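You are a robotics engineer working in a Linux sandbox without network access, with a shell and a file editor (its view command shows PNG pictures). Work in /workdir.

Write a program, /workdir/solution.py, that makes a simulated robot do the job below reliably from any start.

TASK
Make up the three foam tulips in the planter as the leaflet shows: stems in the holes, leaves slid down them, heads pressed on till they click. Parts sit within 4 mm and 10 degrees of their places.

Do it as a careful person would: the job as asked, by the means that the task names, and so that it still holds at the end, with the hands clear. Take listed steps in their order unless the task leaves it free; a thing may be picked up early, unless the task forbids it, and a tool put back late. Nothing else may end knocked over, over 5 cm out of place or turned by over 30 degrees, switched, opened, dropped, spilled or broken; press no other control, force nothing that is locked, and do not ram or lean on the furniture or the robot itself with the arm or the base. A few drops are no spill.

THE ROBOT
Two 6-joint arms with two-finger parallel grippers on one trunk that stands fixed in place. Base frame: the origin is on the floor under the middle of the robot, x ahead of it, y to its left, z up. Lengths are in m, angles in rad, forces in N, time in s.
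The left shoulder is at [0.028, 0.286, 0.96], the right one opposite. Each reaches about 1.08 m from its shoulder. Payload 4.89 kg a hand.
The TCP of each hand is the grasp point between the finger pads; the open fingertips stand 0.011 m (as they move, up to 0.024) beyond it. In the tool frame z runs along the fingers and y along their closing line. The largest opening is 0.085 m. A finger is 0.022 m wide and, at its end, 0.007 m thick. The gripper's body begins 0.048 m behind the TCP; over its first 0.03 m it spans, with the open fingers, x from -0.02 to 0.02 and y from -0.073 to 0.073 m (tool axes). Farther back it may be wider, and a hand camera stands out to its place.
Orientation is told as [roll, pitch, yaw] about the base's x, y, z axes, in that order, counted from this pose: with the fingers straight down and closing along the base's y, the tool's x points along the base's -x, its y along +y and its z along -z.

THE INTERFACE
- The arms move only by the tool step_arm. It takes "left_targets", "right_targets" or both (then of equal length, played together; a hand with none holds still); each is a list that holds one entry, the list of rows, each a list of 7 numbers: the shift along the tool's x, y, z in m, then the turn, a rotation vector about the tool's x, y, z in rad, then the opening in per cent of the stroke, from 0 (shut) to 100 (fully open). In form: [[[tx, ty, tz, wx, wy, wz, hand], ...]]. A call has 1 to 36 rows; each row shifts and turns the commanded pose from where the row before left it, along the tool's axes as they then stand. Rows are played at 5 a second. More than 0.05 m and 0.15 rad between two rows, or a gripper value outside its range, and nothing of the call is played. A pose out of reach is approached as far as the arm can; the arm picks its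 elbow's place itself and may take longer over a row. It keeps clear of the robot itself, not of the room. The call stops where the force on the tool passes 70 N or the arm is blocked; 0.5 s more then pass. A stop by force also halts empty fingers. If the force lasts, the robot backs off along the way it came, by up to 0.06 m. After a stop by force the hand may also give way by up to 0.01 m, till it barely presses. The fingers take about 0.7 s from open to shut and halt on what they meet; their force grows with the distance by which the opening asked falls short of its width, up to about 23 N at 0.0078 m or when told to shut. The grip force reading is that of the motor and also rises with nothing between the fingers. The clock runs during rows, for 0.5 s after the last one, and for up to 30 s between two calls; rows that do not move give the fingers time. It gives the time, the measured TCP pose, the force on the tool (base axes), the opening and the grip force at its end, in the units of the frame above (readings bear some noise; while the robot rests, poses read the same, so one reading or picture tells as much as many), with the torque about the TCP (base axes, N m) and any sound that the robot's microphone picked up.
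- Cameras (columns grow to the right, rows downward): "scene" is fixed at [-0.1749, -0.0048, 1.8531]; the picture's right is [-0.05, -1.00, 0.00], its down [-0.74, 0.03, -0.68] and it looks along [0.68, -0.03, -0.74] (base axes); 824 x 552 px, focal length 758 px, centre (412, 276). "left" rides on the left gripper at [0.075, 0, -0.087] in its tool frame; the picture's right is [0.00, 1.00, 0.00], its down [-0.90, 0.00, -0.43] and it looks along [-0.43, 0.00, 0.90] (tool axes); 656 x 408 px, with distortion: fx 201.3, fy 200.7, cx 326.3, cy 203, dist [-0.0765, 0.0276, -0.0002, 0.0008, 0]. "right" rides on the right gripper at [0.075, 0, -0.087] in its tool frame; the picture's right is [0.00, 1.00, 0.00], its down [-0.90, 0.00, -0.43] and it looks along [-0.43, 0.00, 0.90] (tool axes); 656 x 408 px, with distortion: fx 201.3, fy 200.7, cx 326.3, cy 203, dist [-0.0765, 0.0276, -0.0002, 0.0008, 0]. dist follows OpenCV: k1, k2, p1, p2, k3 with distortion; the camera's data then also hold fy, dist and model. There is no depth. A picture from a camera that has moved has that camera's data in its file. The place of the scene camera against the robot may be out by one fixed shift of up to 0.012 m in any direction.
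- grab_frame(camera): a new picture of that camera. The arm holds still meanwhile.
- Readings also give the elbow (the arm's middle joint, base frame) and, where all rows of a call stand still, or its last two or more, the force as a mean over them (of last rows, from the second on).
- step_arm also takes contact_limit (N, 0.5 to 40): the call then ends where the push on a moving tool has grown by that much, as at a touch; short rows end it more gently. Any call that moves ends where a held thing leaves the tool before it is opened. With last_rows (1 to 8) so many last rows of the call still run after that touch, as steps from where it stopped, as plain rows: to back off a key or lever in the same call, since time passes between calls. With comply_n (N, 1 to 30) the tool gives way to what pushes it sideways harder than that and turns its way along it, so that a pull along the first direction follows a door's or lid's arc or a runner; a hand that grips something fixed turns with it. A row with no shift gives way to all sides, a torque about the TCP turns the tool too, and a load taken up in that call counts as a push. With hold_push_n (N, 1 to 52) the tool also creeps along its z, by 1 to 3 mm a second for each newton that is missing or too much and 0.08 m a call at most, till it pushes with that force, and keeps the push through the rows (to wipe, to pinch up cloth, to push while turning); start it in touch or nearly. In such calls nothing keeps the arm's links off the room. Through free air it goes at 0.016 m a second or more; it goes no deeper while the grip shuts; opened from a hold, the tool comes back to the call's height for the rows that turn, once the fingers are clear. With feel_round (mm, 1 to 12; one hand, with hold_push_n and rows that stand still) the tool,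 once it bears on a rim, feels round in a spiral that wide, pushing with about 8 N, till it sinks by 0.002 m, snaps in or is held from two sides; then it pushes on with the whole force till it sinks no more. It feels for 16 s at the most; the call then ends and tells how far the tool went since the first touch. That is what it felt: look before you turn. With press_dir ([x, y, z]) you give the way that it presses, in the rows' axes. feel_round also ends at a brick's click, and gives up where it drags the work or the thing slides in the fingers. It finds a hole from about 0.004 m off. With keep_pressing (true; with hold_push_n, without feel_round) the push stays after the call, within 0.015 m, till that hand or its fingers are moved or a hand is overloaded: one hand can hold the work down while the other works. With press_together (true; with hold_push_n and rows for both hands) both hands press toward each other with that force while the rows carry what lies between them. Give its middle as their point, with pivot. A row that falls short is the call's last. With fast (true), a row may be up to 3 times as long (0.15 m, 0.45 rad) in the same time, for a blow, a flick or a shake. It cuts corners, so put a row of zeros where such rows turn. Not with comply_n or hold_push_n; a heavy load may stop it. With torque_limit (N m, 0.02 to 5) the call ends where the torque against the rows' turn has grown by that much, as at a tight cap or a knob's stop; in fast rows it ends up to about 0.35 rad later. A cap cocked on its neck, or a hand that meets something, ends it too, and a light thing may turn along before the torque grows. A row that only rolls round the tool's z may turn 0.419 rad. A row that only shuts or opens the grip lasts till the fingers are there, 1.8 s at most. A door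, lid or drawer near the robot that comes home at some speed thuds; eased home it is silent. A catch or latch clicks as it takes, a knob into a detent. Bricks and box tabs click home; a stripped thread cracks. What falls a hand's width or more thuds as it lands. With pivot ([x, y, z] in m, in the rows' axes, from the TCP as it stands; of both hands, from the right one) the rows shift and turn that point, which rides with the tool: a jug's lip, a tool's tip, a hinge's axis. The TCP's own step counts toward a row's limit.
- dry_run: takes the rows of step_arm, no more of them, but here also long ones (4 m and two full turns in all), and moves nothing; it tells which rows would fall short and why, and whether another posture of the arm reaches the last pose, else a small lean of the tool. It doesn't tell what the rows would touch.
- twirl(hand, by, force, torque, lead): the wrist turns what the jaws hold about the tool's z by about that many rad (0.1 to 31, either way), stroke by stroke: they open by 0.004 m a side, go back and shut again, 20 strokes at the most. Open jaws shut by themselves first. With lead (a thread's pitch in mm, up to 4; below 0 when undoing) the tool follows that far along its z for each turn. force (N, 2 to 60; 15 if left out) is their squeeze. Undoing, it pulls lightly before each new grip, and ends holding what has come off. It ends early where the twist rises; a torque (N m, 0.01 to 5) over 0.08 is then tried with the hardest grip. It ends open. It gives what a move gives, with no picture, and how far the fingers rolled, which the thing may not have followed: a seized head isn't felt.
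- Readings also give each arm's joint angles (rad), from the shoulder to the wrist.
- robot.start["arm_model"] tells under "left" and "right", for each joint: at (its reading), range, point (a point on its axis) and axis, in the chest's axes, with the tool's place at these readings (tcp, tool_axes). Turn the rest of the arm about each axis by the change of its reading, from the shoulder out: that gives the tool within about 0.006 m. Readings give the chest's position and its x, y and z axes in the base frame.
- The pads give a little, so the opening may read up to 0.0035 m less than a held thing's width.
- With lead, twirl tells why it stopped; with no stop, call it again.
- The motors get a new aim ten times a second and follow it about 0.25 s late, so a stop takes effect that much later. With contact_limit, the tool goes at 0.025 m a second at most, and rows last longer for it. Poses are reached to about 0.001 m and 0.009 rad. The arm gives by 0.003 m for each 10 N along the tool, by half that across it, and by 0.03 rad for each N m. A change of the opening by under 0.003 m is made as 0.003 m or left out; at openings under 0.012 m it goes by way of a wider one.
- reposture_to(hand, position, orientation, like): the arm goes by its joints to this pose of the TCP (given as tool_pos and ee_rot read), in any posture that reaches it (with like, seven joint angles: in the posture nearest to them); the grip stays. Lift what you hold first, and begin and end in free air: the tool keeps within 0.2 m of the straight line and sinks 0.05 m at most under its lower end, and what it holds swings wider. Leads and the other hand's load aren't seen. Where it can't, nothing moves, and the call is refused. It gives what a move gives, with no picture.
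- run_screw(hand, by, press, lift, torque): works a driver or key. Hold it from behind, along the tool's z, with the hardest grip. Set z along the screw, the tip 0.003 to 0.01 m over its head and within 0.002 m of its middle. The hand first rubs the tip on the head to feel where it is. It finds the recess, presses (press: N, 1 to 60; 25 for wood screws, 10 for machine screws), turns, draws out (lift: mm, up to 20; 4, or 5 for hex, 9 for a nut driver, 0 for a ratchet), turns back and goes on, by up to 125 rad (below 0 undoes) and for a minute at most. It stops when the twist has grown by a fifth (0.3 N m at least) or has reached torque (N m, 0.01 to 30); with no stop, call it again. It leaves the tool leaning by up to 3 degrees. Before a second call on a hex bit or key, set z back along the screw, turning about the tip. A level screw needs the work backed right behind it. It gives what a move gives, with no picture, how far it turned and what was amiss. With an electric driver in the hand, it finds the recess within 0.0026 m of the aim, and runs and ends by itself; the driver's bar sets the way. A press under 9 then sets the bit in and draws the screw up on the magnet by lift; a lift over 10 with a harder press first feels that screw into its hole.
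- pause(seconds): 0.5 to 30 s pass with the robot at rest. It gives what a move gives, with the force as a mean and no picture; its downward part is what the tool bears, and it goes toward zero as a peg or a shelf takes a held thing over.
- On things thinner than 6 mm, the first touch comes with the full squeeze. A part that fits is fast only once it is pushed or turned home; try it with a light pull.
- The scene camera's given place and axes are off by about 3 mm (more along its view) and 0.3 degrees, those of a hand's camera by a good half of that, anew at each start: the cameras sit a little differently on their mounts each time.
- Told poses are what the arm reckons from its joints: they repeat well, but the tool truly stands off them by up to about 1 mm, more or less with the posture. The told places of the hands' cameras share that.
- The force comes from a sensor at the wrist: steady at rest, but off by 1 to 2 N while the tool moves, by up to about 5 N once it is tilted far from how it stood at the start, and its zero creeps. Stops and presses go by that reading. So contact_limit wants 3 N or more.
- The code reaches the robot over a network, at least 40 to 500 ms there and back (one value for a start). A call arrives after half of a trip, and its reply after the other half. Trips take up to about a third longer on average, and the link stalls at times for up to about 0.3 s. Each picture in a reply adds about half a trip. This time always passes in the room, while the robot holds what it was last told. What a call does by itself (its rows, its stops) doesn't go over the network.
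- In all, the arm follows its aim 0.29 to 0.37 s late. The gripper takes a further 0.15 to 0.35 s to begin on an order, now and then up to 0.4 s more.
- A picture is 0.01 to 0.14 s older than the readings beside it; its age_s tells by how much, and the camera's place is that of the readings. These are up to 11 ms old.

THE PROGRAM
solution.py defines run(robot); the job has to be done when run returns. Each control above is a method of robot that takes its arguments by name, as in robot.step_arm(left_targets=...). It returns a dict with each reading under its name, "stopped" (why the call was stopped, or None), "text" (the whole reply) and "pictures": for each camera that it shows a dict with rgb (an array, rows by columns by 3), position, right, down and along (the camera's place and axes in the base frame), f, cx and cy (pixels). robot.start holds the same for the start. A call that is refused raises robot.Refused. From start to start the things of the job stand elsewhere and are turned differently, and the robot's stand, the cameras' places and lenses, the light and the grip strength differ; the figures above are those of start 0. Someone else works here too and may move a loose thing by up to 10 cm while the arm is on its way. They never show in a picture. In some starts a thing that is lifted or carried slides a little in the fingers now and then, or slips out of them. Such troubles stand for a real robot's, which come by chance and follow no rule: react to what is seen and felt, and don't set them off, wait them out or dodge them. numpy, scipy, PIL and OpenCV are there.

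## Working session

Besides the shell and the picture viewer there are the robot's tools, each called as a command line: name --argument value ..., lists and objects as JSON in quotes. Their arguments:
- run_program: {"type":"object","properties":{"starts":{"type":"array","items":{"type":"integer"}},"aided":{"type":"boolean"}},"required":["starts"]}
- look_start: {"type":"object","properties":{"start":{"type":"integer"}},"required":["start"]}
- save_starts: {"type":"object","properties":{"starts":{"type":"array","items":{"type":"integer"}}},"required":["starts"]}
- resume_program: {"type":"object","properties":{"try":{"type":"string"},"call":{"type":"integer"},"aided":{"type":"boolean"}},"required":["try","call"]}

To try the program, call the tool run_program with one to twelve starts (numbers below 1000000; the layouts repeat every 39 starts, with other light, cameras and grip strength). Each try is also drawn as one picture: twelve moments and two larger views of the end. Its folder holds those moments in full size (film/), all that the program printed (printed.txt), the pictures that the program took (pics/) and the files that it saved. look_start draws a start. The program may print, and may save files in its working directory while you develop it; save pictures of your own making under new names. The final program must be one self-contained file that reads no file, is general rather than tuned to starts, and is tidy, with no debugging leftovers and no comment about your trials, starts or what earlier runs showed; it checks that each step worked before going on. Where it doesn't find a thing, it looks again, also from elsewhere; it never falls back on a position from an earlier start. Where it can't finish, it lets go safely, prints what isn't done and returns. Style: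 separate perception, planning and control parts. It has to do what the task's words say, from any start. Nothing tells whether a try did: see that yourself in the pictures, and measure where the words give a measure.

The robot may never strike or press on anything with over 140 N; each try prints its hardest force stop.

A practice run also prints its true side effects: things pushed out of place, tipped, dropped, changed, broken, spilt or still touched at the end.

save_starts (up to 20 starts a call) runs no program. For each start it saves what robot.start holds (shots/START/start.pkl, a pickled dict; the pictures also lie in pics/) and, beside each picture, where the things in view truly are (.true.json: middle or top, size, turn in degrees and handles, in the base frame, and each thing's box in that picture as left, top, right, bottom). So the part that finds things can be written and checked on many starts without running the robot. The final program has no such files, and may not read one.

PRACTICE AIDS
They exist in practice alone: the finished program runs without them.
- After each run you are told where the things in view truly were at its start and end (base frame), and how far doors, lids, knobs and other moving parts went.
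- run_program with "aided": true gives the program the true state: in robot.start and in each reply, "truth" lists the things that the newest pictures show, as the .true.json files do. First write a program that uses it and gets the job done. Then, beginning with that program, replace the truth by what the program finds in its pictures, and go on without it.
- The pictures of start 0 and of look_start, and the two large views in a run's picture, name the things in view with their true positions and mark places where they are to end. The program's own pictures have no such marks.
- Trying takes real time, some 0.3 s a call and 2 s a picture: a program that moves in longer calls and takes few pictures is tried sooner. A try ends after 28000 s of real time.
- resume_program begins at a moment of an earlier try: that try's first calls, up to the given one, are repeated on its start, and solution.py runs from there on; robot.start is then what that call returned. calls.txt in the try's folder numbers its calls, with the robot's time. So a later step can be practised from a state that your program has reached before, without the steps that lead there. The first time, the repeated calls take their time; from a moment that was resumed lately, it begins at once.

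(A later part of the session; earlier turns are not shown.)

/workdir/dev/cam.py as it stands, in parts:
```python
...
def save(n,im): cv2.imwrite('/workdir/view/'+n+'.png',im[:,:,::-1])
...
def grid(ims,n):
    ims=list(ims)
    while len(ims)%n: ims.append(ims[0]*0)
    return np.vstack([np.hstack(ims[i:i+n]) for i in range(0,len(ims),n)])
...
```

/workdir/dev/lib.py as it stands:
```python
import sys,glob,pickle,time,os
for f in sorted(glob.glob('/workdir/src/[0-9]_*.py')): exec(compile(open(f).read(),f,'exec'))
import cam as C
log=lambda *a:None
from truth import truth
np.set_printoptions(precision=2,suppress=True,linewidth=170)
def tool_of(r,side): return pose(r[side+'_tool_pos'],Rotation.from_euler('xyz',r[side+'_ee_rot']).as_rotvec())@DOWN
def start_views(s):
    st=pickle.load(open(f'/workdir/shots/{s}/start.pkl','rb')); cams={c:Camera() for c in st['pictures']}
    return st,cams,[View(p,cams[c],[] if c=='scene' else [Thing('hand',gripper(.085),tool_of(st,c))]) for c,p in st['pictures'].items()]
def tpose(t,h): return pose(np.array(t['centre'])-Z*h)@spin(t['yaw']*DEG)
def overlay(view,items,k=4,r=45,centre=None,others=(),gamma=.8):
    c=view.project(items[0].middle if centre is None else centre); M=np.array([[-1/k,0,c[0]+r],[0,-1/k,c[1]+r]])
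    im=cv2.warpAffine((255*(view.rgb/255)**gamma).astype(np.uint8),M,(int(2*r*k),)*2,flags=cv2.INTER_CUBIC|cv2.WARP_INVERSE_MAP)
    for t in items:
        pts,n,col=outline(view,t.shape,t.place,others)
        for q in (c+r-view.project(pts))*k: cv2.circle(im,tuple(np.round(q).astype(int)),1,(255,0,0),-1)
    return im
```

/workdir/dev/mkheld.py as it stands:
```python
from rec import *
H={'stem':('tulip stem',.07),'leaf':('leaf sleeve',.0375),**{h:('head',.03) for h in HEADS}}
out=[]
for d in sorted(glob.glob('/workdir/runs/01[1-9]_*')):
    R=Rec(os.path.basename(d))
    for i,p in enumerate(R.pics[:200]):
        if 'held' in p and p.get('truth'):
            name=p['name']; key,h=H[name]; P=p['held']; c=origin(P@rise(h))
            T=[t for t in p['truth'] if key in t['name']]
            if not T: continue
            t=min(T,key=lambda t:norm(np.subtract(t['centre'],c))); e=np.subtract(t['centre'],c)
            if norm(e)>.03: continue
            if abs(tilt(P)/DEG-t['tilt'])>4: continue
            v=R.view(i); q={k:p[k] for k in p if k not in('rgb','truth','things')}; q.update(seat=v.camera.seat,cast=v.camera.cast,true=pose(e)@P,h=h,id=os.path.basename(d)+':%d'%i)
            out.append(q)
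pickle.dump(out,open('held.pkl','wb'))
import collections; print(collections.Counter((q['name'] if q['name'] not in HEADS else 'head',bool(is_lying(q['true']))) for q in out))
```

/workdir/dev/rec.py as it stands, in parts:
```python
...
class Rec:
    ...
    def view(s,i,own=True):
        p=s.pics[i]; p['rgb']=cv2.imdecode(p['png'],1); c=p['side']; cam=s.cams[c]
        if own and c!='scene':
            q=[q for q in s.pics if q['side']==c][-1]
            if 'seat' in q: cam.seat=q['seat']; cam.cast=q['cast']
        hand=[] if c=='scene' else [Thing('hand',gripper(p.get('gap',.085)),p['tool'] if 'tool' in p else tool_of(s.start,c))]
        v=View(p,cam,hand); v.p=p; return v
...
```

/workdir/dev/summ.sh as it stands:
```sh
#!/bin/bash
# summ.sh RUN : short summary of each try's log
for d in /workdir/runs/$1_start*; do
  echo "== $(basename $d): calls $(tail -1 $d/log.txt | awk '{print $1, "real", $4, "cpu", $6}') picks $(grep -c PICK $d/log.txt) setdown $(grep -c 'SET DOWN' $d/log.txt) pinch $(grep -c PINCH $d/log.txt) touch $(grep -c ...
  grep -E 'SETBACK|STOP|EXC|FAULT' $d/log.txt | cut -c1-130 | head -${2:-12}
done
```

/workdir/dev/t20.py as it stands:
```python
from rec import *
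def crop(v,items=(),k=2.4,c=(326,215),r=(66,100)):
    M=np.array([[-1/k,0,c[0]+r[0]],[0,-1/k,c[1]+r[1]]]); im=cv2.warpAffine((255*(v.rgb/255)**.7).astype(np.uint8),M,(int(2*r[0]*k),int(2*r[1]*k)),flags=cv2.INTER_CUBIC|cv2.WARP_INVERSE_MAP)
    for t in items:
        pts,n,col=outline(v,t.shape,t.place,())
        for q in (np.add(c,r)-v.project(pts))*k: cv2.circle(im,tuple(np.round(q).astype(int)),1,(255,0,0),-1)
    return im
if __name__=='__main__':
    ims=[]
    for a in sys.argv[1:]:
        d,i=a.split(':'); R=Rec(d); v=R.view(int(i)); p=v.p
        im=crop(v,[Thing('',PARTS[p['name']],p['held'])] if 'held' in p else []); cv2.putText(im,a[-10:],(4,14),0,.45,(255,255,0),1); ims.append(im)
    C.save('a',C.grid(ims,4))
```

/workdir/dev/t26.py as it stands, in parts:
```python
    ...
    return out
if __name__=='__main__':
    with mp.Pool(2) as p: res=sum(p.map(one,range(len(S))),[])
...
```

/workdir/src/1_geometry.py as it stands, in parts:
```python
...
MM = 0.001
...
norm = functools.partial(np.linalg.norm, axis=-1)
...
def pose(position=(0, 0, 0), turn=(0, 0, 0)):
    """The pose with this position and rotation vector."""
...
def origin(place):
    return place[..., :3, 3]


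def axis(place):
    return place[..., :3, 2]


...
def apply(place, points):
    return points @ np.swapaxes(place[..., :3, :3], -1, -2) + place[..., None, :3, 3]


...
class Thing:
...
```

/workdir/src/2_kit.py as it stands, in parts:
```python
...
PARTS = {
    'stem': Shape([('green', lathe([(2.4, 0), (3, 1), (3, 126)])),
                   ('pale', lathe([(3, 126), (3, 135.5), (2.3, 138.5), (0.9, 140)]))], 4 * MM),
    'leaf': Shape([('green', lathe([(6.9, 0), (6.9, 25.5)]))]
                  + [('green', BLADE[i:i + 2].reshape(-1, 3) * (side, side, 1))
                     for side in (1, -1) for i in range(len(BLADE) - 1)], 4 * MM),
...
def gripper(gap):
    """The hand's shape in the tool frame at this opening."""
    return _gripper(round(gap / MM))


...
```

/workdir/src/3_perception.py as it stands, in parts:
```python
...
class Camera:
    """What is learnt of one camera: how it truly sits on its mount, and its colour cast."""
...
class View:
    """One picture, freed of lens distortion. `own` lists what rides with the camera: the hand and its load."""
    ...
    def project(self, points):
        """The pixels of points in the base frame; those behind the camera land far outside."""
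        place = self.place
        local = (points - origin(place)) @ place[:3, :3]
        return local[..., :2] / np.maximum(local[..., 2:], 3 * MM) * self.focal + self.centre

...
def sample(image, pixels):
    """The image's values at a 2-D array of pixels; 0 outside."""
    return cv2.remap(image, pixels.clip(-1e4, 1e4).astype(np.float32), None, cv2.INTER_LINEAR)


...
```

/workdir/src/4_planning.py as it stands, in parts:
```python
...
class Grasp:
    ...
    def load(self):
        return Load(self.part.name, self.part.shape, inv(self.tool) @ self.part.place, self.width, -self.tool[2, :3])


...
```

run_program --starts '[78,88,89,90,91,93,94,95,96,97,100,101]' --aided true

```text
start 78: the program ran to its end; ended at 871 s after 369 calls; force stops 0; side effects: none; picture: runs/014_start78/film.png
truly, at the start (base frame, m): tulip planter middle [0.744, -0.089, 0.749], turned -50.0 degrees; tulip stem middle [0.847, -0.215, 0.796], turned -71.0 degrees; tulip stem middle [0.905, -0.195, 0.796], turned -71.0 degrees; tulip stem middle [0.964, -0.175, 0.796], turned -71.0 degrees; tulip leaf sleeve middle [0.465, 0.163, 0.757], turned -10.0 degrees; tulip leaf sleeve middle [0.625, -0.079, 0.757], turned 128.0 degrees; tulip leaf sleeve middle [0.601, -0.118, 0.757], turned -50.0 degrees; tulip head middle [0.531, 0.245, 0.75], turned -90.0 degrees; tulip head middle [0.654, -0.003, 0.738], turned -173.0 degrees; tulip head middle [0.666, -0.164, 0.75], turned -104.0 degrees; leaf board middle [0.506, 0.096, 0.733], turned -45.0 degrees; leaflet middle [0.768, 0.117, 0.853], turned -44.0 degrees; flower board middle [0.581, 0.022, 0.73], turned -45.0 degrees
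truly, at the end (base frame, m): tulip planter middle [0.744, -0.089, 0.749], turned -50.0 degrees; tulip stem middle [0.712, -0.05, 0.798], turned -57.0 degrees; tulip stem middle [0.775, -0.128, 0.798], turned -72.0 degrees; tulip stem middle [0.743, -0.089, 0.818], turned -78.0 degrees; tulip leaf sleeve middle [0.744, -0.089, 0.813], turned -167.0 degrees; tulip leaf sleeve middle [0.776, -0.127, 0.813], turned -171.0 degrees; tulip leaf sleeve middle [0.712, -0.05, 0.813], turned -164.0 degrees; tulip head middle [0.711, -0.049, 0.884], turned -113.0 degrees; tulip head middle [0.741, -0.089, 0.904], turned -33.0 degrees; tulip head middle [0.774, -0.129, 0.884], turned -101.0 degrees
Setback: the planter is no longer where it was
Setback: a move was stopped in row 8 (right hand): the held thing left the tool
Setback: the yellow part is not in the hand
The three tulips are made up.

start 88: the program ran to its end; ended at 639 s after 286 calls; force stops 0; side effects: none; picture: runs/014_start88/film.png
truly, at the start (base frame, m): tulip planter middle [0.811, -0.226, 0.749], turned 166.0 degrees; tulip stem middle [0.902, -0.393, 0.796], turned -29.0 degrees; tulip stem middle [0.932, -0.338, 0.796], turned -29.0 degrees; tulip stem middle [0.961, -0.284, 0.796], turned -29.0 degrees; tulip leaf sleeve middle [0.478, 0.11, 0.757], turned 92.0 degrees; tulip leaf sleeve middle [0.669, 0.115, 0.757], turned -162.0 degrees; tulip leaf sleeve middle [0.502, -0.032, 0.757], turned 114.0 degrees; tulip head middle [0.737, 0.191, 0.75], turned -179.0 degrees; tulip head middle [0.639, -0.098, 0.76], turned 118.0 degrees; tulip head middle [0.566, 0.157, 0.75], turned 83.0 degrees; leaf board middle [0.577, 0.026, 0.733], turned -45.0 degrees; flower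 board middle [0.669, -0.083, 0.73], turned -45.0 degrees
truly, at the end (base frame, m): tulip planter middle [0.81, -0.226, 0.749], turned 166.0 degrees; tulip stem middle [0.858, -0.238, 0.798], turned -15.0 degrees; tulip stem middle [0.761, -0.214, 0.798], turned -21.0 degrees; tulip stem middle [0.809, -0.226, 0.818], turned -17.0 degrees; tulip leaf sleeve middle [0.81, -0.226, 0.813], turned 51.0 degrees; tulip leaf sleeve middle [0.762, -0.214, 0.813], turned -130.0 degrees; tulip leaf sleeve middle [0.859, -0.238, 0.813], turned 51.0 degrees; tulip head middle [0.856, -0.237, 0.884], turned 162.0 degrees; tulip head middle [0.807, -0.227, 0.904], turned -153.0 degrees; tulip head middle [0.759, -0.213, 0.884], turned 130.0 degrees
Setback: the white part is no longer where it was
The three tulips are made up.

start 89: the program ran to its end; ended at 562 s after 249 calls; force stops 0; side effects: none; picture: runs/014_start89/film.png
truly, at the start (base frame, m): tulip planter middle [0.737, -0.218, 0.749], turned 124.0 degrees; tulip stem middle [0.844, -0.414, 0.796], turned -36.0 degrees; tulip stem middle [0.88, -0.364, 0.796], turned -36.0 degrees; tulip stem middle [0.917, -0.314, 0.796], turned -36.0 degrees; tulip leaf sleeve middle [0.651, -0.282, 0.757], turned 63.0 degrees; tulip leaf sleeve middle [0.61, -0.222, 0.757], turned 162.0 degrees; tulip leaf sleeve middle [0.544, 0.077, 0.767], turned 106.0 degrees; tulip head middle [0.352, 0.005, 0.75], turned 152.0 degrees; tulip head middle [0.476, -0.158, 0.75], turned -176.0 degrees; tulip head middle [0.708, -0.36, 0.75], turned -41.0 degrees; leaflet middle [0.805, -0.043, 0.853], turned -45.0 degrees; leaf board middle [0.509, 0.068, 0.733], turned -45.0 degrees; flower board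 middle [0.545, -0.084, 0.73], turned -45.0 degrees
truly, at the end (base frame, m): tulip planter middle [0.737, -0.218, 0.749], turned 125.0 degrees; tulip stem middle [0.709, -0.177, 0.798], turned -11.0 degrees; tulip stem middle [0.766, -0.26, 0.798], turned -23.0 degrees; tulip stem middle [0.736, -0.219, 0.818], turned -36.0 degrees; tulip leaf sleeve middle [0.737, -0.218, 0.813], turned 6.0 degrees; tulip leaf sleeve middle [0.709, -0.177, 0.813], turned 6.0 degrees; tulip leaf sleeve middle [0.765, -0.26, 0.813], turned 8.0 degrees; tulip head middle [0.766, -0.26, 0.884], turned 114.0 degrees; tulip head middle [0.735, -0.221, 0.904], turned 126.0 degrees; tulip head middle [0.71, -0.176, 0.884], turned -20.0 degrees
The three tulips are made up.

start 90: the program ran to its end; ended at 522 s after 256 calls; force stops 0; side effects: none; picture: runs/014_start90/film.png
truly, at the start (base frame, m): tulip planter middle [0.745, -0.204, 0.749], turned 100.0 degrees; tulip stem middle [0.83, -0.4, 0.796], turned -46.0 degrees; tulip stem middle [0.875, -0.357, 0.796], turned -46.0 degrees; tulip stem middle [0.919, -0.313, 0.796], turned -46.0 degrees; tulip leaf sleeve middle [0.442, 0.156, 0.757], turned 59.0 degrees; tulip leaf sleeve middle [0.456, -0.029, 0.767], turned -122.0 degrees; tulip leaf sleeve middle [0.58, 0.11, 0.757], turned 143.0 degrees; tulip head middle [0.545, -0.099, 0.76], turned 178.0 degrees; tulip head middle [0.659, -0.079, 0.75], turned -89.0 degrees; tulip head middle [0.617, -0.148, 0.75], turned -117.0 degrees; leaf board middle [0.506, 0.026, 0.733], turned -45.0 degrees; flower board middle [0.587, -0.039, 0.73], turned -43.0 degrees; stem rack middle [0.873, -0.356, 0.736], turned -46.0 degrees; leaflet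 middle [0.841, -0.008, 0.853], turned -45.0 degrees
truly, at the end (base frame, m): tulip planter middle [0.745, -0.204, 0.749], turned 100.0 degrees; tulip stem middle [0.736, -0.154, 0.798], turned -24.0 degrees; tulip stem middle [0.753, -0.254, 0.798], turned -30.0 degrees; tulip stem middle [0.744, -0.205, 0.818], turned -34.0 degrees; tulip leaf sleeve middle [0.745, -0.204, 0.813], turned -17.0 degrees; tulip leaf sleeve middle [0.736, -0.155, 0.813], turned 163.0 degrees; tulip leaf sleeve middle [0.753, -0.254, 0.813], turned 166.0 degrees; tulip head middle [0.753, -0.255, 0.884], turned 163.0 degrees; tulip head middle [0.744, -0.205, 0.904], turned -105.0 degrees; tulip head middle [0.735, -0.154, 0.884], turned -122.0 degrees
The three tulips are made up.

start 91: the program ran to its end; ended at 733 s after 285 calls; force stops 0; side effects: none; picture: runs/014_start91/film.png
truly, at the start (base frame, m): tulip planter middle [0.784, -0.118, 0.749], turned -43.0 degrees; tulip stem middle [0.9, -0.402, 0.796], turned -37.0 degrees; tulip stem middle [0.938, -0.353, 0.796], turned -37.0 degrees; tulip stem middle [0.975, -0.304, 0.796], turned -37.0 degrees; tulip leaf sleeve middle [0.749, -0.202, 0.757], turned -179.0 degrees; tulip leaf sleeve middle [0.433, 0.034, 0.757], turned -41.0 degrees; tulip leaf sleeve middle [0.532, 0.009, 0.767], turned -59.0 degrees; tulip head middle [0.88, -0.21, 0.75], turned 39.0 degrees; tulip head middle [0.541, 0.139, 0.75], turned -121.0 degrees; tulip head middle [0.666, 0.132, 0.75], turned -5.0 degrees; stem rack middle [0.936, -0.353, 0.736], turned -37.0 degrees; leaf board middle [0.577, 0.026, 0.733], turned -45.0 degrees; flower board middle [0.651, -0.049, 0.73], turned -45.0 degrees
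truly, at the end (base frame, m): tulip planter middle [0.784, -0.118, 0.749], turned -43.0 degrees; tulip stem middle [0.748, -0.084, 0.798], turned -21.0 degrees; tulip stem middle [0.821, -0.152, 0.798], turned -26.0 degrees; tulip stem middle [0.785, -0.117, 0.818], turned -16.0 degrees; tulip leaf sleeve middle [0.747, -0.084, 0.813], turned -156.0 degrees; tulip leaf sleeve middle [0.784, -0.117, 0.813], turned -161.0 degrees; tulip leaf sleeve middle [0.82, -0.152, 0.813], turned -162.0 degrees; tulip head middle [0.748, -0.084, 0.884], turned 51.0 degrees; tulip head middle [0.786, -0.116, 0.904], turned -151.0 degrees; tulip head middle [0.822, -0.152, 0.884], turned -36.0 degrees
The three tulips are made up.

start 93: the program ran to its end; ended at 661 s after 295 calls; force stops 0; side effects: none; picture: runs/014_start93/film.png
truly, at the start (base frame, m): tulip planter middle [0.658, -0.115, 0.749], turned -30.0 degrees; tulip stem middle [0.815, -0.311, 0.796], turned -58.0 degrees; tulip stem middle [0.867, -0.278, 0.796], turned -58.0 degrees; tulip stem middle [0.92, -0.245, 0.796], turned -58.0 degrees; tulip leaf sleeve middle [0.429, 0.023, 0.757], turned 158.0 degrees; tulip leaf sleeve middle [0.552, 0.278, 0.757], turned 176.0 degrees; tulip leaf sleeve middle [0.498, 0.191, 0.757], turned 41.0 degrees; tulip head middle [0.541, -0.03, 0.76], turned -27.0 degrees; tulip head middle [0.819, -0.147, 0.75], turned -12.0 degrees; tulip head middle [0.772, -0.192, 0.75], turned -84.0 degrees; leaf board middle [0.506, 0.096, 0.733], turned -45.0 degrees; flower board middle [0.576, 0.033, 0.73], turned -43.0 degrees; leaflet middle [0.864, 0.035, 0.853], turned -44.0 degrees
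truly, at the end (base frame, m): tulip planter middle [0.658, -0.115, 0.749], turned -30.0 degrees; tulip stem middle [0.616, -0.09, 0.798], turned -35.0 degrees; tulip stem middle [0.702, -0.14, 0.798], turned -51.0 degrees; tulip stem middle [0.658, -0.115, 0.818], turned -52.0 degrees; tulip leaf sleeve middle [0.701, -0.14, 0.813], turned 37.0 degrees; tulip leaf sleeve middle [0.658, -0.114, 0.813], turned 30.0 degrees; tulip leaf sleeve middle [0.615, -0.089, 0.813], turned 34.0 degrees; tulip head middle [0.616, -0.09, 0.884], turned -30.0 degrees; tulip head middle [0.657, -0.115, 0.904], turned -46.0 degrees; tulip head middle [0.702, -0.14, 0.884], turned -81.0 degrees
The three tulips are made up.

start 94: the program ran to its end; ended at 634 s after 286 calls; force stops 0; side effects: none; picture: runs/014_start94/film.png
truly, at the start (base frame, m): tulip planter middle [0.795, -0.264, 0.749], turned 115.0 degrees; tulip stem middle [0.855, -0.415, 0.796], turned -62.0 degrees; tulip stem middle [0.91, -0.386, 0.796], turned -62.0 degrees; tulip stem middle [0.965, -0.358, 0.796], turned -62.0 degrees; tulip leaf sleeve middle [0.499, -0.095, 0.757], turned 5.0 degrees; tulip leaf sleeve middle [0.561, -0.017, 0.767], turned 163.0 degrees; tulip leaf sleeve middle [0.642, 0.094, 0.757], turned 63.0 degrees; tulip head middle [0.473, 0.069, 0.75], turned -57.0 degrees; tulip head middle [0.644, -0.111, 0.76], turned 24.0 degrees; tulip head middle [0.41, 0.051, 0.75], turned 141.0 degrees; leaf board middle [0.576, -0.043, 0.733], turned -28.0 degrees; stem rack middle [0.908, -0.385, 0.736], turned -62.0 degrees; flower board middle [0.659, -0.127, 0.73], turned -43.0 degrees; leaflet middle [0.886, -0.053, 0.853], turned -46.0 degrees
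truly, at the end (base frame, m): tulip planter middle [0.795, -0.264, 0.749], turned 115.0 degrees; tulip stem middle [0.816, -0.31, 0.798], turned -66.0 degrees; tulip stem middle [0.773, -0.218, 0.798], turned -53.0 degrees; tulip stem middle [0.794, -0.263, 0.818], turned -52.0 degrees; tulip leaf sleeve middle [0.816, -0.31, 0.813], turned -3.0 degrees; tulip leaf sleeve middle [0.795, -0.264, 0.813], turned 177.0 degrees; tulip leaf sleeve middle [0.774, -0.219, 0.813], turned -1.0 degrees; tulip head middle [0.816, -0.31, 0.884], turned -108.0 degrees; tulip head middle [0.793, -0.261, 0.904], turned 7.0 degrees; tulip head middle [0.772, -0.218, 0.884], turned 51.0 degrees
Setback: the white part is no longer where it was
The three tulips are made up.

start 95: the program ran to its end; ended at 557 s after 253 calls; force stops 0; side effects: none; picture: runs/014_start95/film.png
truly, at the start (base frame, m): tulip planter middle [0.751, -0.222, 0.749], turned 137.0 degrees; tulip stem middle [0.914, -0.355, 0.796], turned -15.0 degrees; tulip stem middle [0.929, -0.295, 0.796], turned -15.0 degrees; tulip stem middle [0.945, -0.235, 0.796], turned -15.0 degrees; tulip leaf sleeve middle [0.435, 0.001, 0.767], turned 83.0 degrees; tulip leaf sleeve middle [0.614, -0.154, 0.757], turned 30.0 degrees; tulip leaf sleeve middle [0.664, -0.09, 0.757], turned -19.0 degrees; tulip head middle [0.649, -0.244, 0.75], turned 94.0 degrees; tulip head middle [0.485, 0.145, 0.75], turned -88.0 degrees; tulip head middle [0.554, -0.055, 0.76], turned 121.0 degrees; leaf board middle [0.506, 0.025, 0.733], turned -45.0 degrees; flower board middle [0.581, -0.049, 0.73], turned -45.0 degrees; leaflet middle [0.8, 0.039, 0.853], turned -46.0 degrees
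truly, at the end (base frame, m): tulip planter middle [0.751, -0.222, 0.749], turned 137.0 degrees; tulip stem middle [0.787, -0.256, 0.798], turned -14.0 degrees; tulip stem middle [0.713, -0.189, 0.798], turned -10.0 degrees; tulip stem middle [0.75, -0.222, 0.818], turned -12.0 degrees; tulip leaf sleeve middle [0.713, -0.188, 0.813], turned 23.0 degrees; tulip leaf sleeve middle [0.75, -0.222, 0.813], turned 21.0 degrees; tulip leaf sleeve middle [0.787, -0.256, 0.813], turned 20.0 degrees; tulip head middle [0.785, -0.256, 0.884], turned 94.0 degrees; tulip head middle [0.748, -0.222, 0.904], turned -140.0 degrees; tulip head middle [0.712, -0.189, 0.884], turned 104.0 degrees
The three tulips are made up.

start 96: the program ran to its end; ended at 911 s after 414 calls; force stops 0; side effects: none; picture: runs/014_start96/film.png
truly, at the start (base frame, m): tulip planter middle [0.745, -0.227, 0.749], turned 12.0 degrees; tulip stem middle [0.826, -0.387, 0.796], turned -65.0 degrees; tulip stem middle [0.882, -0.361, 0.796], turned -65.0 degrees; tulip stem middle [0.938, -0.335, 0.796], turned -65.0 degrees; tulip leaf sleeve middle [0.607, 0.161, 0.757], turned -112.0 degrees; tulip leaf sleeve middle [0.41, 0.036, 0.757], turned 22.0 degrees; tulip leaf sleeve middle [0.496, 0.023, 0.767], turned 71.0 degrees; tulip head middle [0.624, -0.185, 0.75], turned -11.0 degrees; tulip head middle [0.663, -0.108, 0.75], turned 163.0 degrees; tulip head middle [0.429, 0.118, 0.75], turned -21.0 degrees; leaf board middle [0.506, 0.026, 0.733], turned -45.0 degrees; stem rack middle [0.881, -0.36, 0.736], turned -65.0 degrees; flower board middle [0.581, -0.049, 0.73], turned -45.0 degrees; leaflet middle [0.864, -0.023, 0.853], turned -45.0 degrees
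truly, at the end (base frame, m): tulip planter middle [0.745, -0.227, 0.749], turned 12.0 degrees; tulip stem middle [0.795, -0.217, 0.798], turned -49.0 degrees; tulip stem middle [0.696, -0.236, 0.798], turned -44.0 degrees; tulip stem middle [0.745, -0.227, 0.818], turned -56.0 degrees; tulip leaf sleeve middle [0.745, -0.227, 0.813], turned -100.0 degrees; tulip leaf sleeve middle [0.696, -0.236, 0.813], turned -109.0 degrees; tulip leaf sleeve middle [0.794, -0.217, 0.813], turned -101.0 degrees; tulip head middle [0.694, -0.235, 0.884], turned -13.0 degrees; tulip head middle [0.744, -0.227, 0.904], turned -171.0 degrees; tulip head middle [0.795, -0.217, 0.884], turned -61.0 degrees
The three tulips are made up.

start 97: the program ran to its end; ended at 608 s after 297 calls; force stops 0; side effects: none; picture: runs/014_start97/film.png
truly, at the start (base frame, m): tulip planter middle [0.515, -0.63, 0.749], turned -84.0 degrees; tulip stem middle [0.412, -0.847, 0.796], turned -64.0 degrees; tulip stem middle [0.468, -0.82, 0.796], turned -64.0 degrees; tulip stem middle [0.524, -0.793, 0.796], turned -64.0 degrees; tulip leaf sleeve middle [0.709, -0.285, 0.757], turned 67.0 degrees; tulip leaf sleeve middle [0.609, -0.178, 0.757], turned 69.0 degrees; tulip leaf sleeve middle [0.501, -0.209, 0.757], turned -118.0 degrees; tulip head middle [0.465, -0.487, 0.75], turned -45.0 degrees; tulip head middle [0.39, -0.553, 0.75], turned -5.0 degrees; tulip head middle [0.396, -0.491, 0.75], turned 59.0 degrees; leaf board middle [0.476, -0.29, 0.733], turned -90.0 degrees; stem rack middle [0.467, -0.819, 0.736], turned -64.0 degrees; flower board middle [0.476, -0.395, 0.73], turned -90.0 degrees
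truly, at the end (base frame, m): tulip planter middle [0.515, -0.63, 0.749], turned -84.0 degrees; tulip stem middle [0.515, -0.629, 0.818], turned -40.0 degrees; tulip stem middle [0.521, -0.68, 0.798], turned -46.0 degrees; tulip stem middle [0.511, -0.58, 0.798], turned -44.0 degrees; tulip leaf sleeve middle [0.521, -0.68, 0.813], turned -22.0 degrees; tulip leaf sleeve middle [0.51, -0.58, 0.813], turned -21.0 degrees; tulip leaf sleeve middle [0.515, -0.629, 0.813], turned 158.0 degrees; tulip head middle [0.511, -0.581, 0.884], turned -59.0 degrees; tulip head middle [0.516, -0.628, 0.904], turned 6.0 degrees; tulip head middle [0.521, -0.68, 0.884], turned 51.0 degrees; leaflet middle [0.679, -0.605, 0.853], turned -91.0 degrees; stem rack middle [0.467, -0.819, 0.736], turned -64.0 degrees; flower board middle [0.476, -0.395, 0.73], turned -90.0 degrees
Stopping: there is no free way
The three tulips are made up.

start 100: the program ran to its end; ended at 1344 s after 584 calls; force stops 0; side effects: none; picture: runs/014_start100/film.png
truly, at the start (base frame, m): tulip planter middle [0.707, -0.121, 0.749], turned -32.0 degrees; tulip stem middle [0.906, -0.34, 0.796], turned -36.0 degrees; tulip stem middle [0.943, -0.29, 0.796], turned -36.0 degrees; tulip stem middle [0.979, -0.24, 0.796], turned -36.0 degrees; tulip leaf sleeve middle [0.425, 0.118, 0.757], turned -153.0 degrees; tulip leaf sleeve middle [0.637, 0.184, 0.757], turned -168.0 degrees; tulip leaf sleeve middle [0.631, -0.17, 0.757], turned 128.0 degrees; tulip head middle [0.525, -0.1, 0.76], turned -51.0 degrees; tulip head middle [0.671, -0.224, 0.75], turned 131.0 degrees; tulip head middle [0.836, -0.286, 0.75], turned 123.0 degrees; leaf board middle [0.506, 0.025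, 0.733], turned -45.0 degrees; flower board middle [0.581, -0.049, 0.73], turned -45.0 degrees; leaflet middle [0.833, -0.005, 0.853], turned -44.0 degrees
truly, at the end (base frame, m): tulip planter middle [0.707, -0.121, 0.749], turned -32.0 degrees; tulip stem middle [0.666, -0.094, 0.798], turned -21.0 degrees; tulip stem middle [0.749, -0.147, 0.798], turned -30.0 degrees; tulip stem middle [0.706, -0.121, 0.818], turned 155.0 degrees; tulip leaf sleeve middle [0.707, -0.121, 0.813], turned -152.0 degrees; tulip leaf sleeve middle [0.665, -0.094, 0.813], turned -144.0 degrees; tulip leaf sleeve middle [0.75, -0.147, 0.813], turned 30.0 degrees; tulip head middle [0.667, -0.094, 0.884], turned -52.0 degrees; tulip head middle [0.704, -0.121, 0.904], turned 145.0 degrees; tulip head middle [0.748, -0.146, 0.884], turned 132.0 degrees
Setback: a move was stopped in row 12 (right hand): the held thing left the tool
Setback: the stem part is not in the hand
Setback: a move was stopped in row 4 (right hand): the held thing left the tool
Setback: the stem part is not in the hand
The three tulips are made up.

start 101: the program ran to its end; ended at 1020 s after 720 calls; force stops 0; side effects: none; picture: runs/014_start101/film.png
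truly, at the start (base frame, m): tulip planter middle [0.524, -0.69, 0.749], turned -177.0 degrees; tulip stem middle [0.506, -0.817, 0.796], turned -90.0 degrees; tulip stem middle [0.568, -0.817, 0.796], turned -90.0 degrees; tulip stem middle [0.63, -0.817, 0.796], turned -90.0 degrees; tulip leaf sleeve middle [0.501, -0.266, 0.767], turned 48.0 degrees; tulip leaf sleeve middle [0.562, -0.523, 0.757], turned 75.0 degrees; tulip leaf sleeve middle [0.453, -0.204, 0.757], turned -165.0 degrees; tulip head middle [0.696, -0.276, 0.75], turned 127.0 degrees; tulip head middle [0.463, -0.515, 0.75], turned -124.0 degrees; tulip head middle [0.45, -0.446, 0.75], turned -176.0 degrees; leaf board middle [0.526, -0.29, 0.733], turned -90.0 degrees; stem rack middle [0.567, -0.815, 0.736], turned -90.0 degrees
truly, at the end (base frame, m): tulip planter middle [0.524, -0.69, 0.749], turned -177.0 degrees; tulip stem middle [0.473, -0.694, 0.798], turned -89.0 degrees; tulip stem middle [0.608, -0.201, 0.723], turned -42.0 degrees; tulip stem middle [0.573, -0.687, 0.798], turned -87.0 degrees; tulip leaf sleeve middle [0.501, -0.266, 0.767], turned 48.0 degrees; tulip leaf sleeve middle [0.562, -0.523, 0.757], turned 75.0 degrees; tulip leaf sleeve middle [0.453, -0.204, 0.757], turned -165.0 degrees; tulip head middle [0.696, -0.276, 0.75], turned 127.0 degrees; tulip head middle [0.463, -0.515, 0.75], turned -124.0 degrees; tulip head middle [0.45, -0.446, 0.75], turned -176.0 degrees
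Setback: the stem did not go in
Setback: the stem did not go in
Setback: the stem did not go in
Setback: the stem did not go in
Setback: the stem did not go in
Setback: the stem did not go in
Setback: the stem did not go in
Setback: the stem did not go in
Setback: the stem did not go in
Setback: the stem did not go in
Setback: the stem did not go in
Setback: the stem did not go in
Setback: the stem did not go in
Stopping: no more progress is being made
Not done: the stem of tulip 2 is not fitted; the leaf of tulip 1 is not fitted; the leaf of tulip 3 is not fitted; the leaf of tulip 2 is not fitted; the pink head of tulip 1 is not fitted; the white head of tulip 3 is not fitted; the yellow head of tulip 2 is not fitted.
```

```bash
cd /workdir; dev/summ.sh 014 5; grep -v '    mv' runs/014_start101/log.txt | sed -n '/PICK/,$p' | sed -n 18,70p | cut -c1-140
```

```text
== 014_start100: calls 584 real 1590.58 cpu 191.74 picks 18 setdown 7 pinch 1 touch 3 enter 12 thud 1 | The three tulips are made up.
 71 p23 SETBACK a move was stopped in row 12 (right hand): the held thing left the tool
 73 p24 SETBACK the stem part is not in the hand
237 p78 SETBACK a move was stopped in row 4 (right hand): the held thing left the tool
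239 p79 SETBACK the stem part is not in the hand
== 014_start101: calls 720 real 1309.21 cpu 35.54 picks 3 setdown 1 pinch 0 touch 0 enter 93 thud 0 | Not done: the stem of tulip 2 is not fitted; the leaf of tulip 1 is not fitted; the leaf of tulip 3 
117 p31 SETBACK the stem did not go in
165 p40 SETBACK the stem did not go in
215 p49 SETBACK the stem did not go in
270 p58 SETBACK the stem did not go in
313 p67 SETBACK the stem did not go in
== 014_start78: calls 369 real 1011.76 cpu 67.38 picks 12 setdown 2 pinch 0 touch 3 enter 9 thud 1 | The three tulips are made up.
292 p81 SETBACK the planter is no longer where it was
305 p87 SETBACK a move was stopped in row 8 (right hand): the held thing left the tool
309 p88 SETBACK the yellow part is not in the hand
== 014_start88: calls 286 real 789.04 cpu 51.81 picks 10 setdown 0 pinch 0 touch 3 enter 11 thud 1 | The three tulips are made up.
192 p53 SETBACK the white part is no longer where it was
== 014_start89: calls 249 real 686.72 cpu 36.82 picks 9 setdown 0 pinch 0 touch 3 enter 9 thud 0 | The three tulips are made up.
== 014_start90: calls 256 real 668.88 cpu 37.08 picks 9 setdown 0 pinch 0 touch 3 enter 9 thud 0 | The three tulips are made up.
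== 014_start91: calls 285 real 862.71 cpu 45.49 picks 10 setdown 1 pinch 0 touch 3 enter 9 thud 0 | The three tulips are made up.
== 014_start93: calls 295 real 842.27 cpu 63.34 picks 10 setdown 1 pinch 1 touch 3 enter 9 thud 0 | The three tulips are made up.
== 014_start94: calls 286 real 782.47 cpu 46.53 picks 10 setdown 0 pinch 0 touch 4 enter 9 thud 1 | The three tulips are made up.
181 p51 SETBACK the white part is no longer where it was
== 014_start95: calls 253 real 680.78 cpu 36.40 picks 9 setdown 0 pinch 0 touch 3 enter 9 thud 0 | The three tulips are made up.
== 014_start96: calls 414 real 1022.45 cpu 64.97 picks 10 setdown 1 pinch 8 touch 5 enter 12 thud 0 | The three tulips are made up.
== 014_start97: calls 297 real 735.40 cpu 49.25 picks 10 setdown 1 pinch 0 touch 3 enter 9 thud 0 | The three tulips are made up.
297 p77 STOP there is no free way
 52 p19   hole [-0.1 -0.4 -2.0]
 54 p20   held 0.70 None 6.00 <stem e[1.2 -0.4 -0.2] t0.1/1.0> d [-0.0 0.0 0.0]
 54 p20   planter 0.81 [-0.6 -0.1 0.0] 0.12
 54 p20   hole None
 59 p20   ENTER 0.00 11.45
 61 p20   HOME 48.25
 64 p21   measure ('stem', 2) 0.82 [1.0] <stem e[-0.5 -0.3 0.0] t0.9/0.0> off 0.72 0.00
 64 p21 PICK <stem e[-0.8 -1.5 -0.4] t1.1/2.0> 0.10 slant 0.00 w 6.00
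 66 p22   refit 0.79 0.96 <stem e[0.2 -1.4 -0.4] t1.3/2.0>
 72 p23   held 0.50 None 5.60 <stem e[0.7 -1.4 21.2] t1.2/2.0> d [-0.6 -0.6 0.0]
 74 p24   held 0.69 None 5.60 <stem e[-2.1 -0.9 20.6] t2.3/1.0> d [-5.0 0.2 0.1]
 74 p24   planter 0.90 [-0.0 -0.1 -0.0] -0.01
 74 p24   hole None
 76 p25   held 0.61 None 5.60 <stem e[-2.9 -0.8 21.2] t0.9/2.0> d [-1.4 -0.6 0.0]
 76 p25   planter 0.79 [-0.6 0.1 -0.0] 0.07
 76 p25   hole None
 77 p25   ENTER 0.00 -20.86
 80 p26   held 0.57 None 5.60 <stem e[-7.5 -1.5 0.0] t3.2/2.0> d [-8.3 -0.4 0.2]
 80 p26   planter 0.91 [-0.3 -0.2 -0.0] 0.09
 80 p26   hole None
 85 p26   ENTER 0.00 0.43
 88 p27   held 0.50 None 5.60 <stem e[-7.6 -1.2 -0.0] t0.1/5.0> d [0.1 0.4 -0.0]
 88 p27   planter 0.92 [-0.4 -0.2 -0.0] 0.15
 88 p27   hole None
 93 p27   ENTER 0.00 0.54
 96 p28   held 0.52 None 5.60 <stem e[-8.1 -1.0 -0.0] t0.2/5.0> d [0.0 0.2 0.0]
 96 p28   planter 0.90 [0.1 -0.1 -0.0] 0.06
 96 p28   hole None
101 p28   ENTER 2.50 0.54
104 p29   held 0.51 None 5.60 <stem e[-7.3 -0.9 -0.2] t0.1/5.0> d [0.1 0.3 0.0]
104 p29   planter 0.87 [-0.3 -0.2 -0.0] 0.20
104 p29   hole None
106 p29   ENTER -2.50 0.44
109 p30   held 0.53 None 5.60 <stem e[-11.2 -1.3 0.3] t3.2/5.0> d [-7.4 -0.7 0.2]
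109 p30   planter 0.90 [-0.4 -0.2 -0.0] 0.02
109 p30   hole None
111 p30   ENTER 5.00 1.37
114 p31   held 0.43 None 5.60 <stem e[-11.3 -2.2 -1.1] t0.3/8.0> d [0.3 -0.7 0.0]
114 p31   planter 0.88 [0.0 -0.1 -0.0] 0.06
114 p31   hole [-0.2 0.1 -2.0]
116 p31   ENTER -5.00 1.17
117 p31 SETBACK the stem did not go in
119 p32   held 0.41 None 5.60 <stem e[-11.2 -1.8 -0.3] t0.4/8.0> d [0.3 0.7 0.0]
121 p33   held 0.43 None 5.60 <stem e[-11.2 -1.7 -1.1] t0.6/8.0> d [0.3 -1.2 0.0]
121 p33   planter 0.90 [0.1 -0.2 -0.0] 0.05
121 p33   hole [-0.1 0.2 -2.0]
123 p34   held 0.46 None 5.60 <stem e[-10.9 -1.1 -0.9] t0.2/8.0> d [0.1 1.0 -0.0]
123 p34   planter 0.90 [-0.2 -0.1 -0.0] 0.02
123 p34   hole None
126 p34   ENTER 0.00 1.27
129 p35   held 0.47 None 5.60 <stem e[-10.5 -1.7 -1.1] t0.3/7.0> d [0.2 -0.4 0.0]
129 p35   planter 0.89 [-0.4 -0.1 -0.0] 0.12
129 p35   hole None
```

```bash
cd /workdir/dev; cat > t31.py <<'E'
from rec import *
from t20 import crop
ims=[]
for a in sys.argv[1:]:
    d,i=a.split(':'); R=Rec(d); v=R.view(int(i)); p=v.p
    im=crop(v,[Thing('',PARTS[p['name']],p['held'])] if 'held' in p else [],k=3.2,c=(326,190),r=(33,105)); cv2.putText(im,a[-10:],(4,14),0,.45,(255,255,0),1); ims.append(im)
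C.save('a',C.grid(ims,6))
E
python t31.py 014_start101:20 014_start101:23 014_start101:24 014_start101:25 014_start101:26 014_start101:27
```

```text
(no output)
```

View /workdir/view/a.png

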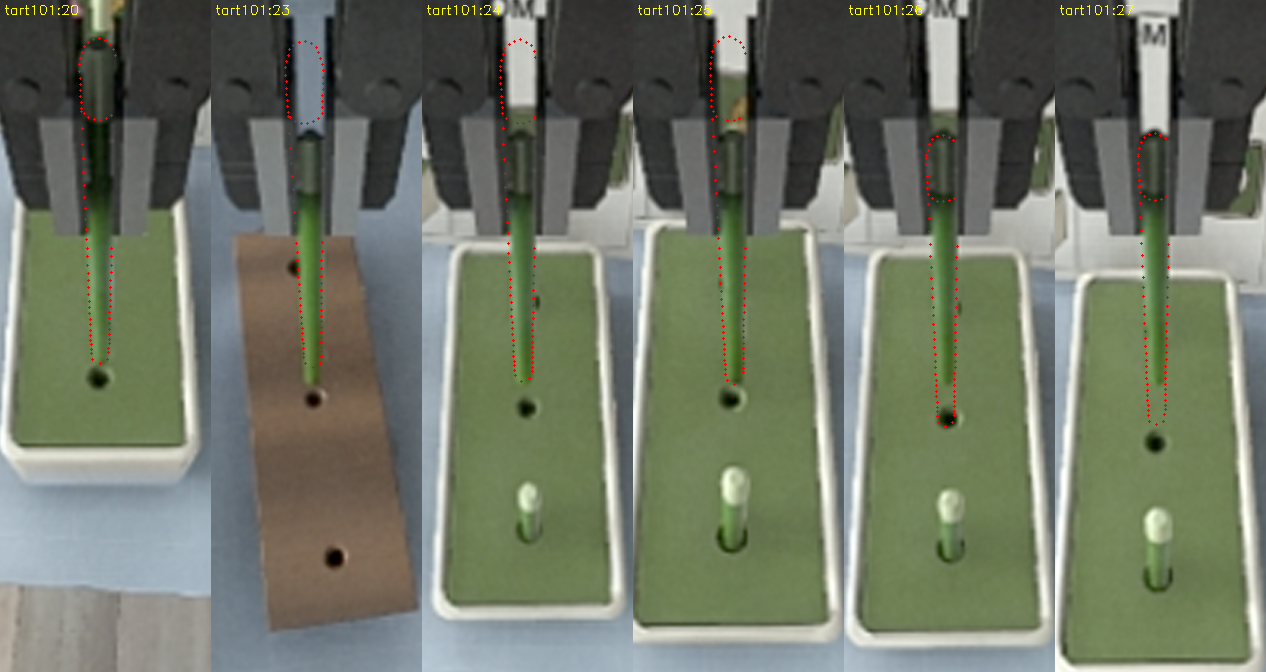

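```bash
cd /workdir/dev; sed -i 's/if norm(e)>.03: continue/if norm(e)>.03 or (name=="stem" and "101" in d and i>23): continue/' mkheld.py; python mkheld.py; cat > t32.py <<'E'
from rec import *
S=[q for q in pickle.load(open('held.pkl','rb')) if q['name']=='stem']
def view(q):
    q=dict(q); q['rgb']=cv2.imdecode(q['png'],1); cam=Camera(); cam.seat=q['seat']; cam.cast=q['cast']
    return View(q,cam,[Thing('hand',gripper(q['gap']),q['tool'])])
def line(v,P,hs):
    toward=origin(v.place)-origin(P); toward-=axis(P)*(toward@axis(P)); toward/=norm(toward)
    return v.project(apply(P,np.outer(hs,Z))+3*MM*toward)[None]
if __name__=='__main__':
    hs=np.arange(-40,170,.5)*MM; cols=[];c2=[]
    for q in S[::2]:
        v=view(q); P=q['held']; P=pose(axis(P)*((origin(q['true'])-origin(P))@axis(P)))@P
        px=line(v,P,hs); rgb=sample(v.rgb,px)[0]; cols.append(rgb)
        ch=sample(v.chroma,px)[0]-v.camera.cast; c2.append(np.stack([128-200*ch[:,0]*-1,128-200*ch[:,0]*-1,128-200*ch[:,0]*-1],-1))
    a=(255*(np.array(cols).clip(0,255)/255)**.6).astype(np.uint8).transpose(1,0,2)[::-1]; b=np.array(c2).clip(0,255).astype(np.uint8).transpose(1,0,2)[::-1]
    im=np.vstack([np.repeat(a,8,1),np.repeat(b,8,1)]).copy()
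    for h in (0,126,140):
        for o in (0,420): im[o+420-int((h+40)*2),::6]=(255,0,0)
    C.save('a',im); print(len(S))
E
python t32.py
```

```text
Counter({('stem', False): 273, ('leaf', False): 259, ('head', False): 216, ('head', True): 21, ('stem', True): 7, ('leaf', True): 6})
280
```

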